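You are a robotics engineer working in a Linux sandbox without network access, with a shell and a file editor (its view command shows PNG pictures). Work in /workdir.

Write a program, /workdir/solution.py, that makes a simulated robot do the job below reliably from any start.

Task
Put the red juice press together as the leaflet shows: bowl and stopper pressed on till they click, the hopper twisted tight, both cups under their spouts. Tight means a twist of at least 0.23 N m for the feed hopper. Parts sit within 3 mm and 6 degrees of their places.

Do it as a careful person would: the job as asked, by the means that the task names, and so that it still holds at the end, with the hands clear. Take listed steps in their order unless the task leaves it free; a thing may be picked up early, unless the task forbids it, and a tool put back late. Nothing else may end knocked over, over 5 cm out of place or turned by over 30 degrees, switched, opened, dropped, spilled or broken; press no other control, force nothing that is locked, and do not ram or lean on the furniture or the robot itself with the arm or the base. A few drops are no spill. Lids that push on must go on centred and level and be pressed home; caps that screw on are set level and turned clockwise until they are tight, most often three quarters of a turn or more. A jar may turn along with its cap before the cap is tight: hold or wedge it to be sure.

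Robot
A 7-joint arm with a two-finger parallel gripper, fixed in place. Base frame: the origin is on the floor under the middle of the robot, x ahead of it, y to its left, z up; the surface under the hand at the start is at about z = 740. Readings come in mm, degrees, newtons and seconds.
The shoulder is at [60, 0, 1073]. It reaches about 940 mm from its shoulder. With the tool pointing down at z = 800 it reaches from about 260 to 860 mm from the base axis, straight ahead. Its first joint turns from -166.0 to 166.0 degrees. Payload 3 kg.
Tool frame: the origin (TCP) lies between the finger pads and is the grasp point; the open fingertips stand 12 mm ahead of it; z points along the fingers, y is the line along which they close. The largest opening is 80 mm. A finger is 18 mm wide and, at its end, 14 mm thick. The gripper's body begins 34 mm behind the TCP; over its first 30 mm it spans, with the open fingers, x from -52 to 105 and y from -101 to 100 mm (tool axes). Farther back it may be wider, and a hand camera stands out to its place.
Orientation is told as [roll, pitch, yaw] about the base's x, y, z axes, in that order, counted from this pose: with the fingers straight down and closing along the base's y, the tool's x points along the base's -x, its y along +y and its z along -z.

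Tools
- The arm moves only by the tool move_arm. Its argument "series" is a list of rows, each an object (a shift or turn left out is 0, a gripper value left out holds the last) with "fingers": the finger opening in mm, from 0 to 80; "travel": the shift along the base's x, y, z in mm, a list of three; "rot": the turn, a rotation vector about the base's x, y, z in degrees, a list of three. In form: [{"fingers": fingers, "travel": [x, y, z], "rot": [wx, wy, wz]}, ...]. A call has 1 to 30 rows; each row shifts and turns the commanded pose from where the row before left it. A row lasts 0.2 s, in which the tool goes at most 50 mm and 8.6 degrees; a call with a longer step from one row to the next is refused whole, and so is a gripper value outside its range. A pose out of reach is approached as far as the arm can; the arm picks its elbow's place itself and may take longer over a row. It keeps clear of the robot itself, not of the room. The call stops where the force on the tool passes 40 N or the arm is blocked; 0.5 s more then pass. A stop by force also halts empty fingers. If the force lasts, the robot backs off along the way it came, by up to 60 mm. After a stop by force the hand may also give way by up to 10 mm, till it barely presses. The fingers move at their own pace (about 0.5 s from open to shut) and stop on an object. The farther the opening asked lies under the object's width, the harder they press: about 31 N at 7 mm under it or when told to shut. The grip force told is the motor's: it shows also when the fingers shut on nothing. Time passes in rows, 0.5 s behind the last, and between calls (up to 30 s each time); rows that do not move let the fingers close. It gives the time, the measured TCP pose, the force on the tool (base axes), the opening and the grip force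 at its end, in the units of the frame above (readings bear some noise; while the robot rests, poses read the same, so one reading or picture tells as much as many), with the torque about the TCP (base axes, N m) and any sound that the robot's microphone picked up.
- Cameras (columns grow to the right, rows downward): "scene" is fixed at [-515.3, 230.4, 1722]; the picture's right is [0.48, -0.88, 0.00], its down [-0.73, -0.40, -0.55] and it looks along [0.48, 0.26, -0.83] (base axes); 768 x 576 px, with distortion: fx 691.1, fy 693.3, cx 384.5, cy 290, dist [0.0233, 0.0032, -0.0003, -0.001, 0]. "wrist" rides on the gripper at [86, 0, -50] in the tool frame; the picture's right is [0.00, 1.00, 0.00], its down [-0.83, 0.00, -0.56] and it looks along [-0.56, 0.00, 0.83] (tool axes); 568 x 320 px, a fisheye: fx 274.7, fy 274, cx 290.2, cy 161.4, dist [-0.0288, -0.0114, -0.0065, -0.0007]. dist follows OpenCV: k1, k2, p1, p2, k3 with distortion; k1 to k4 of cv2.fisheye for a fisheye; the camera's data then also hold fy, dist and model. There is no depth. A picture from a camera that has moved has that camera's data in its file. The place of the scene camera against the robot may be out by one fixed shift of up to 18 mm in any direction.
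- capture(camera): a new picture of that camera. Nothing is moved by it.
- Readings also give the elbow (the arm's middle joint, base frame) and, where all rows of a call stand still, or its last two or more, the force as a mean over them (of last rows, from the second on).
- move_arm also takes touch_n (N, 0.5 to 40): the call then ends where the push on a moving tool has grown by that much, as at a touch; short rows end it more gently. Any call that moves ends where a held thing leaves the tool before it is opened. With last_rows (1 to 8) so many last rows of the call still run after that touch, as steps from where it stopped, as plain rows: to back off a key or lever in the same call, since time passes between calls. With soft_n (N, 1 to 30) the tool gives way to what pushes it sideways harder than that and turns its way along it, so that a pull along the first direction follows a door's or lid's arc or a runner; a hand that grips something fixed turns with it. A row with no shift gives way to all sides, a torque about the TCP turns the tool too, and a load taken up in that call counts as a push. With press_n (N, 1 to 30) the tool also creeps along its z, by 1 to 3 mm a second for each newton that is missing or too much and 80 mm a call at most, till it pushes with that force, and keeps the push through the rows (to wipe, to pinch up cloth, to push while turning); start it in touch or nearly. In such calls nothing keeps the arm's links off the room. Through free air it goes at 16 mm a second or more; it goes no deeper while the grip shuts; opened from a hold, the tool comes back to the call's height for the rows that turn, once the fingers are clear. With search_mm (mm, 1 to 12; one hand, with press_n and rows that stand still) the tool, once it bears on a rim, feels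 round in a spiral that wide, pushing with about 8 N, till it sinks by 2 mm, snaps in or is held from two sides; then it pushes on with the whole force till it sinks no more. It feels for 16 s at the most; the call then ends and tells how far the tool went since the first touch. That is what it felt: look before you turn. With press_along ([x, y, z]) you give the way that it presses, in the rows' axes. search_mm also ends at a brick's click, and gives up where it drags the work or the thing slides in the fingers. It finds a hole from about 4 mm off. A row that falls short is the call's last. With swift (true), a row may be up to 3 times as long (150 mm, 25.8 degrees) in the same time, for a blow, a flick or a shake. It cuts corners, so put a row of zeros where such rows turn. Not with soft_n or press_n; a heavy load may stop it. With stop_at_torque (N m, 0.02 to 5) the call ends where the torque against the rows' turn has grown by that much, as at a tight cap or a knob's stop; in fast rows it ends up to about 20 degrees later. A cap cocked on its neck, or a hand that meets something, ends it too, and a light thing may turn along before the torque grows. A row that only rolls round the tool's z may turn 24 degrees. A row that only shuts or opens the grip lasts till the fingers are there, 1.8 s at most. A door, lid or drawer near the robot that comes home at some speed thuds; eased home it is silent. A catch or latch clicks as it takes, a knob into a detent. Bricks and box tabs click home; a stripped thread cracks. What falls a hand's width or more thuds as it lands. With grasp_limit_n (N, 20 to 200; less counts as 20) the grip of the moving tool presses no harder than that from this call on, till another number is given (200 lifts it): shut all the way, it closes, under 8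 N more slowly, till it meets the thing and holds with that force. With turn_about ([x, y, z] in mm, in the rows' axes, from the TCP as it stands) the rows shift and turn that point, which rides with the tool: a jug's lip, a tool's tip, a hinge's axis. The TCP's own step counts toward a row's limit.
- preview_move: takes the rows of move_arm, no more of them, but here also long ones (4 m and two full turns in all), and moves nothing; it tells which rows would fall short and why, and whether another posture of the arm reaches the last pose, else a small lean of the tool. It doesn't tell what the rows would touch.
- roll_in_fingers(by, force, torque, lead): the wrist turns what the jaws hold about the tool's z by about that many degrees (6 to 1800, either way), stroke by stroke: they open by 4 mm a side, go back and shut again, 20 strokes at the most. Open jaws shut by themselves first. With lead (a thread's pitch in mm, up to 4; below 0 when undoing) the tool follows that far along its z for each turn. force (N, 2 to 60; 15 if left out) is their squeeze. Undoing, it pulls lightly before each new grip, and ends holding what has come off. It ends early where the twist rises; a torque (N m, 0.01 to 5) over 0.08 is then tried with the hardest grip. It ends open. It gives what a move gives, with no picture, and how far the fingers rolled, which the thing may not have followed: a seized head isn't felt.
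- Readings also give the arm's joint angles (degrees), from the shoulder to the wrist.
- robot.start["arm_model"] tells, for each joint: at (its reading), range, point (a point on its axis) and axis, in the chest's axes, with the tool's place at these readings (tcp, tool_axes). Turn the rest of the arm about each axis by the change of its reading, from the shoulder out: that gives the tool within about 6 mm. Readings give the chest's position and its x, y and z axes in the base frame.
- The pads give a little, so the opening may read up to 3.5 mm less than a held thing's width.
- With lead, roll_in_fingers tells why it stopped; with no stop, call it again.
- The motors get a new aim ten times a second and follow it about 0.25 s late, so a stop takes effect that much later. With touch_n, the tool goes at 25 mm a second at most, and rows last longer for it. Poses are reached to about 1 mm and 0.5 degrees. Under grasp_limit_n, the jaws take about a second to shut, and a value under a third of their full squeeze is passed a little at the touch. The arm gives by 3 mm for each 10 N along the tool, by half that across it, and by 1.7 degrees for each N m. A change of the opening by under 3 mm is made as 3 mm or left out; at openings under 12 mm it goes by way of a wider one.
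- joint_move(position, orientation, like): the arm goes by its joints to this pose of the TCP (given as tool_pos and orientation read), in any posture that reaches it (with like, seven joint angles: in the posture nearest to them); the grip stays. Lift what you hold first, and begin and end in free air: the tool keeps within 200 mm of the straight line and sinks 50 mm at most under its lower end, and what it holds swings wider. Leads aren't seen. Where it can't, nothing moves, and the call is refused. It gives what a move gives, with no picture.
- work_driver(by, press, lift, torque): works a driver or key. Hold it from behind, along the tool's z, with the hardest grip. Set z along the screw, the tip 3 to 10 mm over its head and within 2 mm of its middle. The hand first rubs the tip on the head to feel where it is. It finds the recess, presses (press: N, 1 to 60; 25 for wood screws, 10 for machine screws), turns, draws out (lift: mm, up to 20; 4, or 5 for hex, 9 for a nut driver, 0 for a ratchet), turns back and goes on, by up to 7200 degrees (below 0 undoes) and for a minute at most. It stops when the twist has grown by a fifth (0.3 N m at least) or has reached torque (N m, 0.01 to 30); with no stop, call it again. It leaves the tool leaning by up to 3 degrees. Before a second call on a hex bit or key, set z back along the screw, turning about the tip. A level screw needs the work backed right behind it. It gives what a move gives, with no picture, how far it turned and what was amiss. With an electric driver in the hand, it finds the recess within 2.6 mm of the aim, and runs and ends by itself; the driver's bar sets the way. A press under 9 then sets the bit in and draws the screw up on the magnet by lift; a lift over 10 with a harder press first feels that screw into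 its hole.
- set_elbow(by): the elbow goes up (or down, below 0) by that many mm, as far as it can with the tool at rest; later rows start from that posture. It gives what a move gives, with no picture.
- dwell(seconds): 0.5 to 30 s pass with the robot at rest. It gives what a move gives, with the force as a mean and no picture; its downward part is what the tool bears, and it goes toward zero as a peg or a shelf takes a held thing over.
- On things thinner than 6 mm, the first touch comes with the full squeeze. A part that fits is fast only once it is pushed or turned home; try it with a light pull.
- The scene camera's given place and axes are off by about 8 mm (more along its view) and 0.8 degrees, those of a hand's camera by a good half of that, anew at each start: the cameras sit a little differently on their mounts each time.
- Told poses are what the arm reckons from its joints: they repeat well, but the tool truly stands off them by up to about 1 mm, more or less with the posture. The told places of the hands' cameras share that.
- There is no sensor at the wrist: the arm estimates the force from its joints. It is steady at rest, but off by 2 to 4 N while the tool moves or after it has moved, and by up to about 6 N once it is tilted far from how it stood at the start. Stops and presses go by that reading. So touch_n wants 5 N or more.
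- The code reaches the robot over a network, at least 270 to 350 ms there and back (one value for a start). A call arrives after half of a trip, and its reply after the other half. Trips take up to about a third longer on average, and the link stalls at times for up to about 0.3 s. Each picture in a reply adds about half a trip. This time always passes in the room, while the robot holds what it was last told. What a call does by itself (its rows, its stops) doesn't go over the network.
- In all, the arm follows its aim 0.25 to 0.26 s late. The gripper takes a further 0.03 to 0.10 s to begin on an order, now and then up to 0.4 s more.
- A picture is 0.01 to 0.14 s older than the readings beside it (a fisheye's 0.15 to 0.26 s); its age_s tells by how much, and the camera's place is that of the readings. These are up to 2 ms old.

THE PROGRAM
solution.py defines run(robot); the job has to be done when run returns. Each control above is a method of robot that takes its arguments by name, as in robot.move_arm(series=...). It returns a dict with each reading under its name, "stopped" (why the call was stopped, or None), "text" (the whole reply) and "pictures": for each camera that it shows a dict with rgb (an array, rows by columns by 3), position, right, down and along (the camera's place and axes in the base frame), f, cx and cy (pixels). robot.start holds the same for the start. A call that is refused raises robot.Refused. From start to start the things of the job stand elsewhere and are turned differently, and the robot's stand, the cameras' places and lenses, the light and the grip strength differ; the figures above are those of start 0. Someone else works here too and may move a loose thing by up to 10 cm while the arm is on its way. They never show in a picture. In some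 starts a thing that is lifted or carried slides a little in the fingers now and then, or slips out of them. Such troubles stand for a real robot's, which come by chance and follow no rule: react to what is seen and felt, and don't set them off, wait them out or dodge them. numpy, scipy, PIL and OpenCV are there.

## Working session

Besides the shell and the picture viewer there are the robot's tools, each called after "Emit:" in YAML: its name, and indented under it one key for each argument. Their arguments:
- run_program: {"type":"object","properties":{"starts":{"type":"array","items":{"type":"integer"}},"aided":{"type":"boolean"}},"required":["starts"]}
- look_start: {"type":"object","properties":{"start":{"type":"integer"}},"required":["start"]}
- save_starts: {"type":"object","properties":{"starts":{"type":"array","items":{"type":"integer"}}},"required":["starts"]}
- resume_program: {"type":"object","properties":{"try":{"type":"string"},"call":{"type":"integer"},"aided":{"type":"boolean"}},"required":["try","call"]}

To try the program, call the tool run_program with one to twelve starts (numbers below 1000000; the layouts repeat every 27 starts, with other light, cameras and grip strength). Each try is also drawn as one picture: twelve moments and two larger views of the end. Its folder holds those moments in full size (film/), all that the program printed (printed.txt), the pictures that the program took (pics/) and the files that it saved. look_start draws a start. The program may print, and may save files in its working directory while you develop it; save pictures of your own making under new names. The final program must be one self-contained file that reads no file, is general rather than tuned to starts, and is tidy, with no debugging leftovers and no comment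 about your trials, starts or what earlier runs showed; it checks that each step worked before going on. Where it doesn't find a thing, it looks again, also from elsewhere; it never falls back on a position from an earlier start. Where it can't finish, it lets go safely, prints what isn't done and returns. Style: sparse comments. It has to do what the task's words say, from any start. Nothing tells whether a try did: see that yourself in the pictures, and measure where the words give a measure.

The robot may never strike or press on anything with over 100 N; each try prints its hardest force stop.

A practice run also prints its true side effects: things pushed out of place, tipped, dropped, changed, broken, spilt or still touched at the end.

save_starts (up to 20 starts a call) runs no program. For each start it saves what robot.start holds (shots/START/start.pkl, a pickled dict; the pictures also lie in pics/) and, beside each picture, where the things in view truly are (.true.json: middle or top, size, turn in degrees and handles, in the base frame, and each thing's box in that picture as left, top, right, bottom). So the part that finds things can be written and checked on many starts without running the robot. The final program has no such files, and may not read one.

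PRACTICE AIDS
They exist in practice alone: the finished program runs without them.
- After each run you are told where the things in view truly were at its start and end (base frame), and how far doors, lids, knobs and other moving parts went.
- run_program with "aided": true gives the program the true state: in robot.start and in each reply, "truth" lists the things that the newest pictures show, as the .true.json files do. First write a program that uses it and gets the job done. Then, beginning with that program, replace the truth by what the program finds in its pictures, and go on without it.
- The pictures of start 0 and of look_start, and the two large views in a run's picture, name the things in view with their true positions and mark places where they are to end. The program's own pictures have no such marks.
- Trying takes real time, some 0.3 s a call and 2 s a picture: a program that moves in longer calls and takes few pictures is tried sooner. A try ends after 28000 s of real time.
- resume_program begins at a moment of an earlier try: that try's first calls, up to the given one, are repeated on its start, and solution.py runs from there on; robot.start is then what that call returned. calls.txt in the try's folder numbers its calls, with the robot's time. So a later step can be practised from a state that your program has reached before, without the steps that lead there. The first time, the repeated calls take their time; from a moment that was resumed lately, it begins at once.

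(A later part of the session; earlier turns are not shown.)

```bash
cd /workdir; tail -n +13 runs/018_start26/debug.txt | cut -c1-210
```

```text
  [69 p18 91s c18] locate juice cup <[104.9 568.  747.5] [-0. -0.  0.] err[-0.1  0.  -0.5] tilt 0/0> 0.35
  [69 p18 91s c19] plan True 57 0.00 0.00 <[104.9 568.  804.5] [150.  -0.  -0.]> <[361.6 376.4 808.5] [112.3   0.   -0. ]>
  [74 p19 100s c19] before grasp juice cup <[105.8 567.8 748. ] [0. 0. 0.] err[ 0.8 -0.2  0. ] tilt 0/0> 0.58 0.31 [ 0.95 -0.25  0.55]
  [74 p19 100s c19] grasp juice cup <[105.2 568.  747.5] [ 0. -0.  0.] err[ 0.2 -0.  -0.5] tilt 0/0>
  [76 p19 106s c19] gripped 55.70 [-0.6 -0.4 -1.6]
  [77 p20 106s c19] inspect juice cup <[105.5 568.4 748.7] [ 0.4  1.  -0.1] err[ 1.1 -0.9  0.7] tilt 1/0> 0.49 <[-0.2 -0.  -1.8] [-0.1 -1.  -0. ]>
  [83 p21 118s c20] inspect juice cup <[363.6 376.2 782.5] [  0.2   0.1 -37.6] err[ 0.6 -0.9  0.5] tilt 0/1> 0.53 <[ 0.2  0.  -0.1] [ 0.   0.1 -0. ]>
  [83 p21 118s c20] motor <[366.1 482.8 739.6] [-0.  -0.  37.3] err[ 0.5  0.3 -0.4] tilt 0/0 yaw 0.3> 0.53 [ 0.04 -0.09  0.14]
  [85 p21 123s c20] lowered 6.51 [ 1.2 -1.6 -1.7] stopped in row 7: the force on the tool changed by as much as was asked; the commanded pose now lies on the row's line, as far along as the tool got
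  [86 p21 140s c20] searched time: 140.5
tool_pos: [362.4, 369.2, 808.5]
orientation: [-1.2, 0.7, 115.6]
ft_force: [2.2, 0.0, 4.5]
mean force: [0.41, -0.48, 4.88]
torque: [0.18, -0.17, -0.05]
opening: 55.3
grasp_force: 34.8
joint angles: [3.6, 26.2, 41.6, 138.8, -43.5, 26.7, -33.5]
elbow: [250.8, 66.9, 1328.9]
joints allow a turn about the tool's z of: [230.0, -190.0]
the tool went since the first touch: [-0.7, -7.0, 0.4]
chest position: [-0.1, -0.1, 1073.0]
chest axes: [[1.0, 0.0, 0.0], [0.0, 1.0, 0.0001], [0.0, -0.0001, 1.0]]
  [88 p21 143s c20] lowered 2.32 [ 3.6  2.8 -0.3] stopped in row 2: the force on the tool changed by as much as was asked; the commanded pose now lies on the row's line, as far along as the tool got
  [88 p21 143s c20] inserted juice cup <[363.4 370.6 753.8] [  1.3  -0.6 -34.4] err[ 1.8 -3.1 -0.2] tilt 1/4> 2.32
  [103 p24 162s c20] check motor <[366.1 483.  739.4] [-0.  -0.  37.3] err[ 0.5  0.5 -0.6] tilt 0/0 yaw 0.3> 0.63
  [103 p24 162s c20] verify juice cup <[362.3 377.  751.6] [-0.2 -0.1 37.3] err[ 0.2  0.1 -0.4] tilt 0/0> 0.49 [0.57 0.44 0.2 ] 0.24 0.29
  [115 p27 178s c21] locate pulp cup <[434.7 218.7 747.4] [ 0. -0. -0.] err[ 0.7 -0.3 -0.6] tilt 0/0> 0.31
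  [115 p27 178s c22] plan True 49 0.00 5.00 <[434.7 218.7 796.4] [45.  -3.5  3.5]> <[469.9 458.9 800.4] [ 7.3 -0.6  5. ]>
  [120 p28 188s c22] before grasp pulp cup <[434.6 218.6 747.6] [ 0. -0. -0.] err[ 0.6 -0.4 -0.4] tilt 0/0> 0.62 0.22 [-0.08 -0.13  0.15]
  [120 p28 188s c22] grasp pulp cup <[434.7 218.7 747.5] [ 0. -0. -0.] err[ 0.7 -0.3 -0.5] tilt 0/0>
  [122 p28 193s c22] gripped 55.30 [-0.3 -0.7 -2.2]
  [123 p29 193s c22] inspect pulp cup <[433.2 217.6 745.9] [-1.3  2.  -0.6] err[ 0.5 -0.6 -2.2] tilt 2/0> 0.41 <[-2.3 -0.2 -0.2] [0.3 2.  0.1]>
    STOP stopped in row 4: the held thing left the tool; the commanded pose is now the measured one 126
pulp cup: it slipped out of the fingers
  [144 p33 220s c24] search pulp cup <[425.  219.7 747.8] [0. 0. 0.] err[-0.  -0.3 -0.2] tilt 0/0> 0.34
  [156 p36 236s c26] locate pulp cup <[425.1 219.7 747.5] [ 0. -0.  0.] err[ 0.1 -0.3 -0.5] tilt 0/0> 0.29
  [156 p36 236s c26] plan True 49 0.00 5.00 <[425.1 219.7 796.5] [30.  -2.5  4.3]> <[469.9 458.9 800.4] [ 7.3 -0.6  5. ]>
  [161 p37 245s c26] before grasp pulp cup <[425.  219.5 747.5] [ 0. -0.  0.] err[ 0.  -0.5 -0.5] tilt 0/0> 0.65 0.23 [-0.07 -0.15  0.06]
  [161 p37 245s c26] grasp pulp cup <[425.1 219.6 747.5] [ 0. -0.  0.] err[ 0.1 -0.4 -0.5] tilt 0/0>
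  [163 p37 251s c26] gripped 55.70 [ 0.4 -0.1 -0.7]
  [164 p38 251s c27] inspect pulp cup <[423.5 217.5 745. ] [-1.3  2.9  0.1] err[ 0.3 -0.7 -3. ] tilt 3/0> 0.43 <[-0.9  0.   2.8] [-0.3  3.3 -0. ]>
  [170 p39 263s c27] inspect pulp cup <[472.6 457.5 786.6] [  1.   -3.6 -22.5] err[ 0.3 -0.7 -0.5] tilt 4/3> 0.65 <[ 1.3 -0.1 -2.7] [ 0.  -3.7  0. ]>
  [170 p39 263s c27] motor <[366.8 483.3 739.6] [-0.  -0.  37.2] err[ 1.1  0.8 -0.4] tilt 0/0 yaw 0.2> 0.62 [0.62 0.33 0.21]
  [172 p39 268s c27] lowered 0.70 [-0.6  0.3 -0.1] stopped in row 10: the force on the tool changed by as much as was asked; the commanded pose now lies on the row's line, as far along as the tool got
  [172 p39 268s c27] inserted pulp cup <[470.4 457.8 752.1] [  0.3   0.  -22.8] err[ 0.4 -0.4  0.1] tilt 0/1> 0.70
  [187 p42 283s c27] check motor <[366.3 482.9 739.2] [-0.  -0.  37.3] err[ 0.6  0.4 -0.8] tilt 0/0 yaw 0.3> 0.59
  [187 p42 283s c27] verify pulp cup <[469.8 458.4 750.5] [ 0.4  0.2 37.3] err[-0.1  0.2 -1.5] tilt 0/0> 0.53 [-0.29 -0.44 -0.69] 0.41 0.24
  [199 p45 295s c30] locate bowl <[294.3 718.2 747.8] [ 0.  -0.  34.2] err[ 0.5  0.1 -0.2] tilt 0/0 yaw 0.2> 0.26
  [199 p45 295s c30] plan True 71 0.00 5.00 <[294.  717.8 824.7] [49.2  3.8 -3.3]> <[365.9 482.4 914.2] [52.3  4.  -3.1]>
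  [203 p46 302s c31] before grasp bowl <[294.1 718.7 747.9] [ 0.  -0.  34.2] err[ 0.3  0.6 -0.1] tilt 0/0 yaw 0.2> 0.41 0.22 [-0.24  0.49  0.18]
  [203 p46 302s c31] grasp bowl <[294.2 718.4 747.8] [ 0.  -0.  34.2] err[ 0.4  0.3 -0.2] tilt 0/0 yaw 0.2>
  [205 p46 312s c31] gripped 70.50 [ 0.4  0.7 -0.2]
bowl: the grasp did not take
  [219 p49 325s c32] locate bowl <[294.1 718.2 747.7] [ 0.  -0.  34.2] err[ 0.3  0.1 -0.3] tilt 0/0 yaw 0.2> 0.25
  [219 p49 325s c33] plan True 71 0.00 10.00 <[293.9 717.2 824.6] [79.2  9.8 -1.9]> <[366.1 481.8 914.1] [82.3  9.9 -1.3]>
  [223 p50 330s c33] before grasp bowl <[294.4 718.4 747.8] [ 0.  -0.  34.2] err[ 0.6  0.3 -0.2] tilt 0/0 yaw 0.2> 0.41 0.21 [0.3  0.25 0.16]
  [223 p50 330s c34] grasp bowl <[294.2 718.3 747.7] [ 0.  -0.  34.2] err[ 0.4  0.2 -0.3] tilt 0/0 yaw 0.2>
  [225 p50 336s c34] gripped 76.20 [ 1.1 -2.1  3.4]
  [226 p51 336s c34] inspect bowl <[293.7 717.3 747.7] [-0.   0.1 34.2] err[-0.   0.2 -0.3] tilt 0/0 yaw 0.2> 0.30 <[0.6 0.1 2.2] [-0.   0.3  0.3]>
  [232 p52 345s c34] inspect bowl <[366.3 483.1 891.3] [ 0.3 -0.1 36.8] err[-0.1  0.1  0.2] tilt 0/0 yaw -0.2> 0.32 <[ 0.   0.1 -0.2] [ 0.2 -0.2  0.3]>
  [232 p52 345s c34] motor <[365.9 483.  739.3] [-0.  -0.  37.2] err[ 0.3  0.5 -0.7] tilt 0/0 yaw 0.2> 0.58 [-0.33  0.09  0.05]
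  [234 p52 351s c34] lowered 1.95 [ 0.7  0.1 -1.7] stopped in row 17: the force on the tool changed by as much as was asked; the commanded pose now lies on the row's line, as far along as the tool got
  [235 p52 353s c34] press 918.10 [-0.4 -1.4  5.9] 
  [236 p52 354s c34] press 917.90 [-1.2 -1.3 13.5] 
  [237 p52 356s c34] press 917.80 [-2.4 -2.2 19.5] 
    HEARD snap 238
  [238 p52 357s c34] press 917.00 [-5.4 -6.8 26.7] snap
  [239 p52 358s c34] inserted bowl <[366.3 483.3 838.1] [ 0.1 -0.2 37.3] err[-0.1  0.4  0.1] tilt 0/0 yaw 0.3> 0.85
  [253 p55 375s c34] check motor <[366.2 482.9 739.3] [-0.  -0.  37.3] err[ 0.5  0.4 -0.7] tilt 0/0 yaw 0.3> 0.49
  [253 p55 375s c35] verify bowl <[366.  482.5 837.6] [-0.   0.1 37.5] err[-0.2 -0.2 -0.4] tilt 0/0 yaw 0.5> 0.40 [-0.11 -0.39  0.31] 0.13 0.24
  [265 p58 388s c36] locate wiper cage <[ 14.  709.2 747.7] [0. 0. 0.] err[ 0.   0.2 -0.3] tilt 0/0> 0.26
  [265 p58 388s c37] plan True 62 0.00 0.00 <[ 14.  709.2 814.7] [150.   0.   0.]> <[366.2 482.9 909.3] [-172.7    0.    -0. ]>
  [270 p59 395s c37] before grasp wiper cage <[ 13.7 709.3 747.7] [0. 0. 0.] err[-0.3  0.3 -0.3] tilt 0/0> 0.68 0.24 [-0.31  0.13 -0.  ]
  [270 p59 395s c37] grasp wiper cage <[ 13.9 709.2 747.7] [0. 0. 0.] err[-0.1  0.2 -0.3] tilt 0/0>
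  [272 p59 405s c37] gripped 66.70 [ 1.   0.8 -0.1]
  [273 p60 405s c37] inspect wiper cage <[ 13.5 709.4 749.1] [ 1.4 -0.6  0.2] err[0.1 0.6 0.1] tilt 1/1> 0.64 <[-0.7  0.2 -0.7] [ 1.4 -0.2  0. ]>
  [279 p61 416s c37] inspect wiper cage <[365.4 481.4 945.1] [ 0.3  0.1 37.7] err[ 0.5 -0.8  0.1] tilt 0/0> 0.54 <[-0.   0.2  0.1] [ 0. -0. -0.]>
  [279 p61 416s c37] motor <[366.8 483.  739.3] [-0.  -0.  37.4] err[ 1.2  0.6 -0.7] tilt 0/0 yaw 0.4> 0.52 [0.65 0.14 0.07]
  [282 p61 426s c37] lowered 1.79 [ 1.5 -0.3 -2. ] stopped in row 2: the force on the tool changed by as much as was asked; the commanded pose now lies on the row's line, as far along as the tool got
  [282 p61 426s c37] inserted wiper cage <[365.6 481.9 844.1] [ 0.2  0.1 37.7] err[-0.4 -0.2  0.1] tilt 0/0> 1.79
  [296 p64 441s c38] check motor <[366.1 482.9 739.2] [-0.  -0.  37.3] err[ 0.4  0.4 -0.8] tilt 0/0 yaw 0.3> 0.47
  [296 p64 441s c38] verify wiper cage <[366.3 482.  843. ] [ 0.2 -0.1 37.3] err[ 0.3 -0.1  0. ] tilt 0/0> 0.51 [ 0.23 -0.83  0.82] 0.17 0.16
  [308 p67 452s c39] locate strainer <[635.5 202.  747.2] [ 0.  0. -0.] err[ 0.5 -0.  -0.8] tilt 0/0> 0.33
  [308 p67 452s c40] plan True 69 0.00 5.00 <[635.4 202.1 818.2] [-60.   -4.3  -2.5]> <[366.3 482.9 913.2] [-172.7   -0.6    5. ]>
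  [312 p68 458s c40] before grasp strainer <[636.  201.3 746.9] [ 0.  0. -0.] err[ 1.  -0.7 -1.1] tilt 0/0> 0.56 0.26 [ 0.53 -0.66 -0.29]
  [312 p68 458s c40] grasp strainer <[635.7 201.8 747.1] [ 0.  0. -0.] err[ 0.7 -0.2 -0.9] tilt 0/0>
  [314 p68 467s c40] gripped 51.10 [ 0.2 -0.8 -1.3]
  [315 p69 467s c40] inspect strainer <[634.6 201.1 747.1] [ 0.5  0.  -0.2] err[ 0.7 -0.2 -0.9] tilt 0/0> 0.64 <[-0.5  0.  -0.5] [-0.3  0.3  0.1]>
  [321 p70 480s c40] inspect strainer <[365.2 482.2 945.2] [  -0.2    0.2 -112.7] err[0.3 0.2 0.2] tilt 0/0> 0.56 <[ 0.2  0.1 -0.4] [ 0.2 -0.5 -0.1]>
  [321 p70 480s c40] motor <[366.8 483.2 739.3] [-0.  -0.  37.3] err[ 1.2  0.7 -0.7] tilt 0/0 yaw 0.3> 0.46 [0.73 0.3  0.1 ]
  [324 p70 491s c40] lowered 1.09 [-0.9 -1.3 -3.3] stopped in row 3: the force on the tool changed by as much as was asked; the commanded pose now lies on the row's line, as far along as the tool got
  [324 p70 491s c40] inserted strainer <[365.6 481.7 843.3] [   0.1   -0.3 -112.7] err[ 0.4 -0.2 -0.7] tilt 0/0> 1.09
  [338 p73 506s c41] check motor <[366.2 483.1 739.1] [-0.  -0.  37.3] err[ 0.6  0.6 -0.9] tilt 0/0 yaw 0.3> 0.45
  [338 p73 506s c41] verify strainer <[368.1 482.3 841.6] [ 0.3  0.4 37.3] err[ 0.4  0.2 -1.4] tilt 1/0> 0.43 [ 1.89 -0.77 -0.47] 0.52 0.19
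  [351 p76 524s c43] locate auger <[524.  281.  747.8] [-0.  0. -0.] err[-0.  -0.  -0.2] tilt 0/0> 0.21
  [351 p76 524s c44] plan True 66 0.00 0.00 <[524.  281.  817.8] [75. -0.  0.]> <[366.2 483.1 920.1] [112.3   0.   -0. ]>
  [355 p77 533s c44] before grasp auger <[523.8 280.  747.7] [-0.  0. -0.] err[-0.2 -1.  -0.3] tilt 0/0> 0.45 0.16 [-0.15 -1.   -0.09]
  [355 p77 533s c44] grasp auger <[523.9 280.6 747.8] [-0.  0. -0.] err[-0.1 -0.4 -0.2] tilt 0/0>
  [357 p77 538s c44] gripped 13.50 [ 0.7 -0.9 -3.7]
  [358 p78 538s c44] inspect auger <[523.7 277.9 746.5] [-3.9 -0.2  0.2] err[ 1.6 -0.7 -1.6] tilt 4/1> 0.46 <[-2.4 -0.4  1.1] [ 1.1  4.  -0.3]>
  [364 p79 549s c44] inspect auger <[361.5 481.3 943.2] [-0.3  2.  36.8] err[-0.3 -1.1 -1.8] tilt 2/4> 0.52 <[-0.4  0.6 -0.3] [-1.9  0.5  0.2]>
  [364 p79 549s c44] motor <[366.8 482.2 739.2] [-0.  -0.  37.2] err[ 1.2 -0.3 -0.8] tilt 0/0 yaw 0.2> 0.38 [ 0.63 -0.88  0.08]
  [366 p79 556s c44] lowered 17.42 [-1.5 -0.8 -1.2] stopped in row 25: the force on the tool changed by as much as was asked; the commanded pose now lies on the row's line, as far along as the tool got
  [367 p79 559s c44] twisted <[365.9 480.9 937.9] [87.8  4.6 -1.4]> [ 5.1 -0.1  7.5] [0.24, 0.19, 0.06] None 
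  [368 p79 561s c44] twisted <[363.9 481.2 927.8] [64.   3.5 -2.8]> [ 2.   1.1 -2.6] [-0.11, 0.23, 0.17] None 
  [369 p79 564s c44] twisted <[364.3 482.2 924.5] [40.4  2.4 -4. ]> [-0.5 -4.7  7.5] [0.22, 0.08, 0.17] None 
  [370 p79 567s c44] twisted <[363.1 483.  924.5] [16.2  0.7 -4.5]> [-1.8 -3.7  5.1] [0.2, 0.21, 0.16] None 
  [371 p79 568s c44] inserted auger <[365.8 484.3 853.9] [  0.2   0.3 -58.7] err[-0.2  1.1 -1.1] tilt 0/1> 3.83
  [385 p82 584s c44] check motor <[366.3 482.7 739.1] [-0.  -0.  37.3] err[ 0.6  0.2 -0.9] tilt 0/0 yaw 0.3> 0.45
  [385 p82 584s c45] verify auger <[366.5 482.3 852. ] [-0.2 -0.2 37.3] err[ 0.4 -0.7 -3. ] tilt 0/0> 0.30 [ 0.27 -0.41  1.87] 0.27 0.10
hopper: the arm fell short
hopper: the arm fell short
hopper: the arm fell short
hopper: the arm fell short
hopper: the arm fell short
hopper: the arm fell short
hopper: the arm fell short
hopper: the arm fell short
hopper: the arm fell short
hopper: the arm fell short
Not done: hopper, pusher, stopper
```

```bash
cd /workdir; wc -l src/*.py dev/*.py; cat dev/build.sh; cat src/1_geometry.py src/2_shapes.py src/3_models.py
```

```text
   103 src/1_geometry.py
   126 src/2_shapes.py
    35 src/3_models.py
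   205 src/4_vision.py
   144 src/5_arm.py
    59 src/6_parts.py
   197 src/7_bench.py
   428 src/8_job.py
    39 dev/ba.py
    32 dev/collect1.py
    28 dev/colours.py
    59 dev/dims.py
    27 dev/geo.py
    49 dev/harness.py
    37 dev/lib.py
     5 dev/logsheet.py
    23 dev/meas.py
    92 dev/mv.py
    20 dev/shapes0.py
    14 dev/sheet.py
    10 dev/survey.py
    12 dev/survey2.py
    18 dev/t1.py
    11 dev/t2.py
    19 dev/t3.py
    24 dev/t4.py
    32 dev/t5.py
    12 dev/t6.py
    15 dev/t7.py
   106 dev/vis.py
  1981 total
cd /workdir; cat src/*.py dev/harness.py $1 > solution.py; python -m pyflakes solution.py 2>/dev/null; python -c "import ast;ast.parse(open('solution.py').read())"
"""Assembles the slow juice press in the leaflet's order. Units: mm, degrees, newtons."""
from functools import cached_property, lru_cache
from itertools import islice, product

import cv2
import numpy as np
from scipy.spatial import ConvexHull
from scipy.spatial.transform import Rotation

TABLE, BOARD = 740.0, 748.0
UP = np.array([0.0, 0.0, 1.0])
FINGERS_DOWN = np.diag([-1.0, 1.0, -1.0])

# The hand in tool axes, as boxes from corner to corner; a finger is measured from its pad.
CAMERA = np.array([[0, -0.8268, -0.5625, 86.2], [1, 0, 0, 0], [0, -0.5625, 0.8268, -49.3], [0, 0, 0, 1]])
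FINGER = np.array([((-9, 0, -8), (9, 14, 12)), ((-10, 9, -20), (10, 20, -10)), ((-10.5, 10, -34), (10.5, 25, -20))], float)
PALM = np.array([((-21, -102, -45), (21, 102, -34)), ((-30, -104, -105), (30, 104, -45)), ((-52, -17, -105), (-30, 17, -45)),
                 ((72, -15, -105), (108, 15, -48)), ((30, -8, -110), (72, 8, -72)), ((-55, -88, -180), (55, 55, -105))], float)


class Trouble(Exception):
    """A step did not work and has to be begun anew."""


# ---------------------------------------------------------------- geometry

def unit(v):
    return v / (np.linalg.norm(v, axis=-1, keepdims=True) + 1e-12)


def wrap(angle, middle=0.0):
    return (angle - middle + 180) % 360 - 180 + middle


def turn(vector):
    return Rotation.from_rotvec(np.array(vector, float), degrees=True).as_matrix()


def turn_of(matrix):
    return Rotation.from_matrix(matrix).as_rotvec(degrees=True)


def rz(angle):
    cosine, sine = np.cos(np.radians(angle)), np.sin(np.radians(angle))
    return np.array([[cosine, -sine, 0], [sine, cosine, 0], [0, 0, 1]])


def polar(radius, angle, z=0.0):
    return np.array([radius * np.cos(np.radians(angle)), radius * np.sin(np.radians(angle)), z])


def heading(v):
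    return np.degrees(np.arctan2(v[..., 1], v[..., 0]))


def between(a, b):
    return np.degrees(np.arccos(np.clip((unit(a) * unit(b)).sum(-1), -1, 1)))


def swing(a, b):
    """The shortest turn that takes direction a to direction b."""
    return unit(np.cross(a, b)) * np.asarray(between(a, b))[..., None]


def pose(place=(0, 0, 0), axes=np.eye(3)):
    T = np.eye(4)
    T[:3, :3], T[:3, 3] = axes, place
    return T


def shifted(T, by):
    return pose(T[:3, 3] + by, T[:3, :3])


def carry(T, points):
    return points @ T[..., :3, :3].swapaxes(-1, -2) + (T[:3, 3] if T.ndim == 2 else T[:, None, :3, 3])


def backed(T, by):
    """The tool pose drawn back along its fingers."""
    return T @ pose((0, 0, -by))


def turned(T, angle, about):
    """The pose turned round the upright through a point."""
    return pose(about, rz(angle)) @ pose(-about) @ T


def apart(a, b):
    return np.linalg.norm(a - b, axis=-1)


def tool_axes(yaw, lean=0.0):
    """Fingers down, tipped by lean towards the heading yaw; the camera trails behind."""
    return rz(yaw) @ turn([0, -lean, 0]) @ FINGERS_DOWN


def yaw_and_swing(axes):
    tip = swing(-UP, axes[..., 2])
    return heading(-np.einsum('...ji,...j->...i', turn(tip), axes[..., 0])), tip


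inverse = np.linalg.inv


# ---------------------------------------------------------------- shapes

class Shape:
    """A body of lathes (outline in r and z, axis place) and boxes (middle, half size, turn)."""

    def __init__(self, lathes=(), boxes=(), paint=(), clear=False, step=2.5):
        self.lathes = [(np.array(outline, float), np.array([*at, 0.0])) for outline, at in lathes]
        self.boxes = [(np.array(middle, float), np.array(half, float), turn(by)) for middle, half, by in boxes]
        self.clear, self.step, self.fields, self.cones, self.known = clear, step, [], [], {}
        edges, skin = [], []
        for outline, at in self.lathes:
            inside = np.zeros((760, 400), np.uint8)
            cv2.fillPoly(inside, [np.int32((np.where(outline[:, :1] > 0, outline, outline - [5, 0]) + [0, 30]) * 32)], 1, shift=3)
            self.fields.append((cv2.distanceTransform(1 - inside, cv2.DIST_L2, 5) - cv2.distanceTransform(inside, cv2.DIST_L2, 5)) / 4)
            for before, here, after in zip(np.roll(outline, 1, 0), outline, np.roll(outline, -1, 0)):
                if here[0] > 0 and between(here - before, after - here) > 28:
                    points = circle(*here, step)
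                    edges.append(np.c_[at + points, unit(np.cross(UP, points))])
                if after[1] > here[1] + 1 and min(here[0], after[0]) > 0:
                    self.cones.append((*here, *after, at))
                skin += [at + circle(r, z, 7) for r, z in np.linspace(here, after, 2 + int(np.hypot(*(after - here)) / 9))[1:]]
        for middle, half, R in self.boxes:
            for axis in range(3):
                for signs in ((1, 1), (1, -1), (-1, 1), (-1, -1)):
                    along = np.arange(1.5 - half[axis], half[axis] - 1, step)
                    points = np.roll(np.c_[along, np.tile(signs * np.roll(half, -axis)[1:], (len(along), 1))], axis, 1)
                    edges.append(np.c_[middle + points @ R.T, np.tile(R[:, axis], (len(along), 1))])
            skin.append(middle + box_skin(-half, half, max(8, step)) @ R.T)
        self.edges, self.skin = np.vstack(edges), np.vstack(skin)
        self.spots = np.vstack([np.c_[points, np.tile(colour, (len(points), 1))] for colour, points in paint])
        self.middle = np.array([0, 0, (self.skin[:, 2].min() + self.skin[:, 2].max()) / 2])
        self.size = np.linalg.norm(self.skin - self.middle, axis=1).max()
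        foot = np.hypot(*self.skin[self.skin[:, 2] < self.skin[:, 2].min() + 0.1, :2].T).max()
        self.least_tilt = 0.65 * np.degrees(np.arcsin((BOARD - TABLE) / (2 * foot)))

    def distance(self, points, opaque=False):
        """Signed distance to the surface."""
        nearest = np.full(points.shape[:-1], 1e3)
        for (_, at), field in list(zip(self.lathes, self.fields))[int(opaque and self.clear):]:
            r, z = np.hypot(points[..., 0] - at[0], points[..., 1] - at[1]) * 4, (points[..., 2] + 30) * 4
            column, row = np.minimum(r, 399), np.clip(z, 0, 759)
            value = field[(row + 0.5).astype(int), (column + 0.5).astype(int)] + np.hypot(r - column, z - row) / 5
            nearest = np.minimum(nearest, value)
        for middle, half, R in self.boxes:
            out = np.abs((points - middle) @ R) - half
            nearest = np.minimum(nearest, np.linalg.norm(np.maximum(out, 0), axis=-1) + np.minimum(out.max(-1), 0))
        return nearest

    def hides(self, points, eye):
        steps = np.r_[0.8:12:1.2, 12:min(2 * self.size, 140):2.5]
        return (self.distance(points[:, None] + unit(eye - points)[:, None] * steps[:, None], True) < -0.45).any(1)

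    def outline(self, eye, every=1):
        """Points and tangents of the edges and silhouettes that are seen from eye."""
        edges = [self.edges]
        for r0, z0, r1, z1, at in self.cones:
            e = eye - at
            cosine = (r0 + (r1 - r0) * (e[2] - z0) / (z1 - z0)) / (np.hypot(e[0], e[1]) + 1e-9)
            if abs(cosine) < 1:
                count = int(np.hypot(r1 - r0, z1 - z0) / self.step) + 1
                for angle in heading(e) + np.degrees(np.arccos(cosine)) * np.array([-1, 1]):
                    low, high = polar(r0, angle, z0), polar(r1, angle, z1)
                    points = at + low + (np.arange(count)[:, None] + 0.5) / count * (high - low)
                    edges.append(np.c_[points, np.tile(unit(high - low), (count, 1))])
        edges = np.vstack(edges)[::every]
        edges = edges[~self.hides(edges[:, :3], eye)]
        return edges[:, :3], edges[:, 3:]

    def template(self, eye, thinning):
        """A thinned outline and the coloured spots in sight, kept for like viewpoints."""
        is_round = not self.boxes
        side = heading(eye) if is_round else 0.0
        key = (round(between(eye - self.middle, UP) / 6), round(np.log(np.linalg.norm(eye - self.middle)) * 4),
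               0 if is_round else round(heading(eye) / 10))
            seen_from = eye @ rz(side)
            spots = self.spots[~self.hides(self.spots[:, :3], seen_from)]
            self.known[key] = *self.outline(seen_from, max(2, len(self.edges) // 200)), spots[:, :3], spots[:, 3:]
        points, tangents, spots, colours = (a[::thinning] for a in self.known[key])
        R = rz(side).T
        return points @ R, tangents @ R, spots @ R, colours

    def resting(self, tilt, towards, yaw=0.0):
        """The pose with its middle over the origin and its lowest point at zero height."""
        R = turn(polar(tilt, towards + 90)) @ rz(yaw)
        return pose(-(R @ self.middle) * [1, 1, 0] - UP * (self.skin @ R[2]).min(), R)


def circle(radius, z, step):
    angles = np.linspace(0, 2 * np.pi, int(max(12, 2 * np.pi * radius / step)), endpoint=False)
    return np.c_[radius * np.cos(angles), radius * np.sin(angles), z + 0 * angles]


def box_skin(low, high, step):
    ticks = [np.linspace(a, b, 2 + int((b - a) / step)) for a, b in zip(low, high)]
    points = np.stack(np.meshgrid(*ticks), -1).reshape(-1, 3)
    return points[((points == low) | (points == high)).any(1)]


def lathe(*outline, at=(0, 0)):
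    return outline, at


def ring(inner, outer, low, high, at=(0, 0)):
    return lathe((outer, low), (outer, high), (inner, high), (inner, low), at=at)


def bands(*rings, at=(0, 0)):
    return np.vstack([circle(r, z, max(r / 2, 1)) for r, z in rings]) + [*at, 0]


def spoke(radius, angle, z, half):
    return polar(radius, angle, z), half, (0, 0, angle)



def finger_skin(box, opening, side, step):
    return (box_skin(*box, step) + [0, opening / 2, 0]) * [1, side, 1]


@lru_cache
def hand_skin(opening, step=5):
    fingers = [finger_skin(box, opening, side, step) for box in FINGER for side in (-1, 1)]
    return np.float32(np.vstack(fingers + [box_skin(*box, 3 * step) for box in PALM]))

# Colours are log red/green, log blue/green and log brightness.
RED, GREEN, LIME, BROWN = (0.8, -0.09, -0.8), (-0.42, -0.6, -0.7), (-0.32, -0.3, -0.33), (0.22, -0.14, -0.95)
WHITE, PALE, GREY, BLACK, SMOKE = (0, 0, 0), (0.01, -0.02, -0.35), (-0.01, 0.02, -0.75), (-0.02, 0.04, -1.3), (-0.12, 0.03, -0.5)
GREEN_RING, GREY_RING, SOCKET = (-68, -82), (68, -82), polar(79, -130)[:2]
CUP = lathe((0, 0), (25.7, 0), (28.5, 72), (25.4, 72), (23, 3), (0, 3))
BOWL_WALL = lathe((11.5, 0), (55.5, 0), (55.5, 82), (52.3, 82), (52.3, 4), (11.5, 4))

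MOTOR = Shape([lathe((0, 8), (67, 8), (63, 70), (55.5, 98), (0, 98)),
               lathe((0, 98), (11, 98), (11, 100), (5.5, 100), (5.5, 128), (0, 128)),
               ring(27, 31.8, 14, 19, GREEN_RING), ring(27, 31.8, 14, 19, GREY_RING)],
              [((0, -27, 5), (111.6, 99.6, 3), (0, 0, 0))],
              [(RED, bands((65, 40), (59.5, 84))), (GREEN, bands((29.4, 19), at=GREEN_RING)),
               (GREY, bands((29.4, 19), at=GREY_RING))])
LEAFLET = Shape(boxes=[((0, -14, 133), (210, 1, 151), (-28, 0, 0))], step=8,
                paint=[(WHITE, np.array([(x, 0.53 * z - 87, z) for x in (-204, 204) for z in range(15, 260, 20)], float))])
JUICE_CUP = Shape([CUP], paint=[(LIME, bands((26.5, 18), (27.7, 52)))], clear=True)
PULP_CUP = Shape([CUP], paint=[(GREY, bands((26.5, 18), (27.7, 52), (24.7, 52), (12, 0)))])
PLAIN_BOWL = Shape([BOWL_WALL], paint=[(SMOKE, bands((55.5, 45), (55.5, 70)))], clear=True)
BOWL = Shape([BOWL_WALL, ring(6, 9, 16, 25, SOCKET)],
             [spoke(73, -130, 9.5, (19, 10, 6.5)), spoke(73, -50, 10, (19, 11, 6))],
             [(SMOKE, bands((55.5, 45))),
              (GREEN, np.vstack([bands((7.5, 25), at=SOCKET), [polar(r, -130, z) for r in (62, 67, 89) for z in (3, 16)]]))],
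             clear=True)
CAGE = Shape([ring(46.3, 51, 57.5, 68), ring(46.3, 51, 0, 6)], paint=[(WHITE, bands((48.6, 68), (48.6, 6), (48.6, 0), (51, 63)))])
STRAINER = Shape([lathe((12.5, 0), (32.5, 0), (43, 64), (45.2, 64), (45.2, 74), (39, 74), (39, 64), (30, 7), (12.5, 7))],
                 paint=[(BROWN, bands((42, 74), (45.2, 69), (22, 7), (22, 0))), (PALE, bands((35.8, 20), (39.9, 45)))])
AUGER = Shape([lathe((0, 0), (22, 0), (27.5, 15), (27.5, 30), (20, 45), (12, 56), (6.8, 56), (6.8, 72), (0, 72))],
              paint=[(BROWN, bands((27.5, 22), (23.5, 38), (16, 50.5), (14, 0)))])
HOPPER = Shape([lathe((60, 0), (60, 14), (24.2, 14), (24.2, 66), (28.5, 74), (25, 74), (20, 66), (20, 9), (56, 9), (56, 0))],
               paint=[(BLACK, bands((50, 14), (35, 14), (24.2, 40), (20, 50), (40, 9)))])
PUSHER = Shape([lathe((0, 0), (19.3, 0), (19.3, 57.5), (29.3, 57.5), (29.3, 61), (13.6, 61), (13.6, 80), (0, 80))],
               paint=[(WHITE, bands((22, 61), (7, 80))), (PALE, bands((19.3, 15), (19.3, 40)))])
STOPPER = Shape([lathe((0, 0), (5.7, 0), (5.7, 7), (9.3, 7), (9.3, 22), (0, 22))],
                paint=[((0.85, -0.09, -0.5), bands((3, 22), (9.3, 14)))], step=1.0)
```

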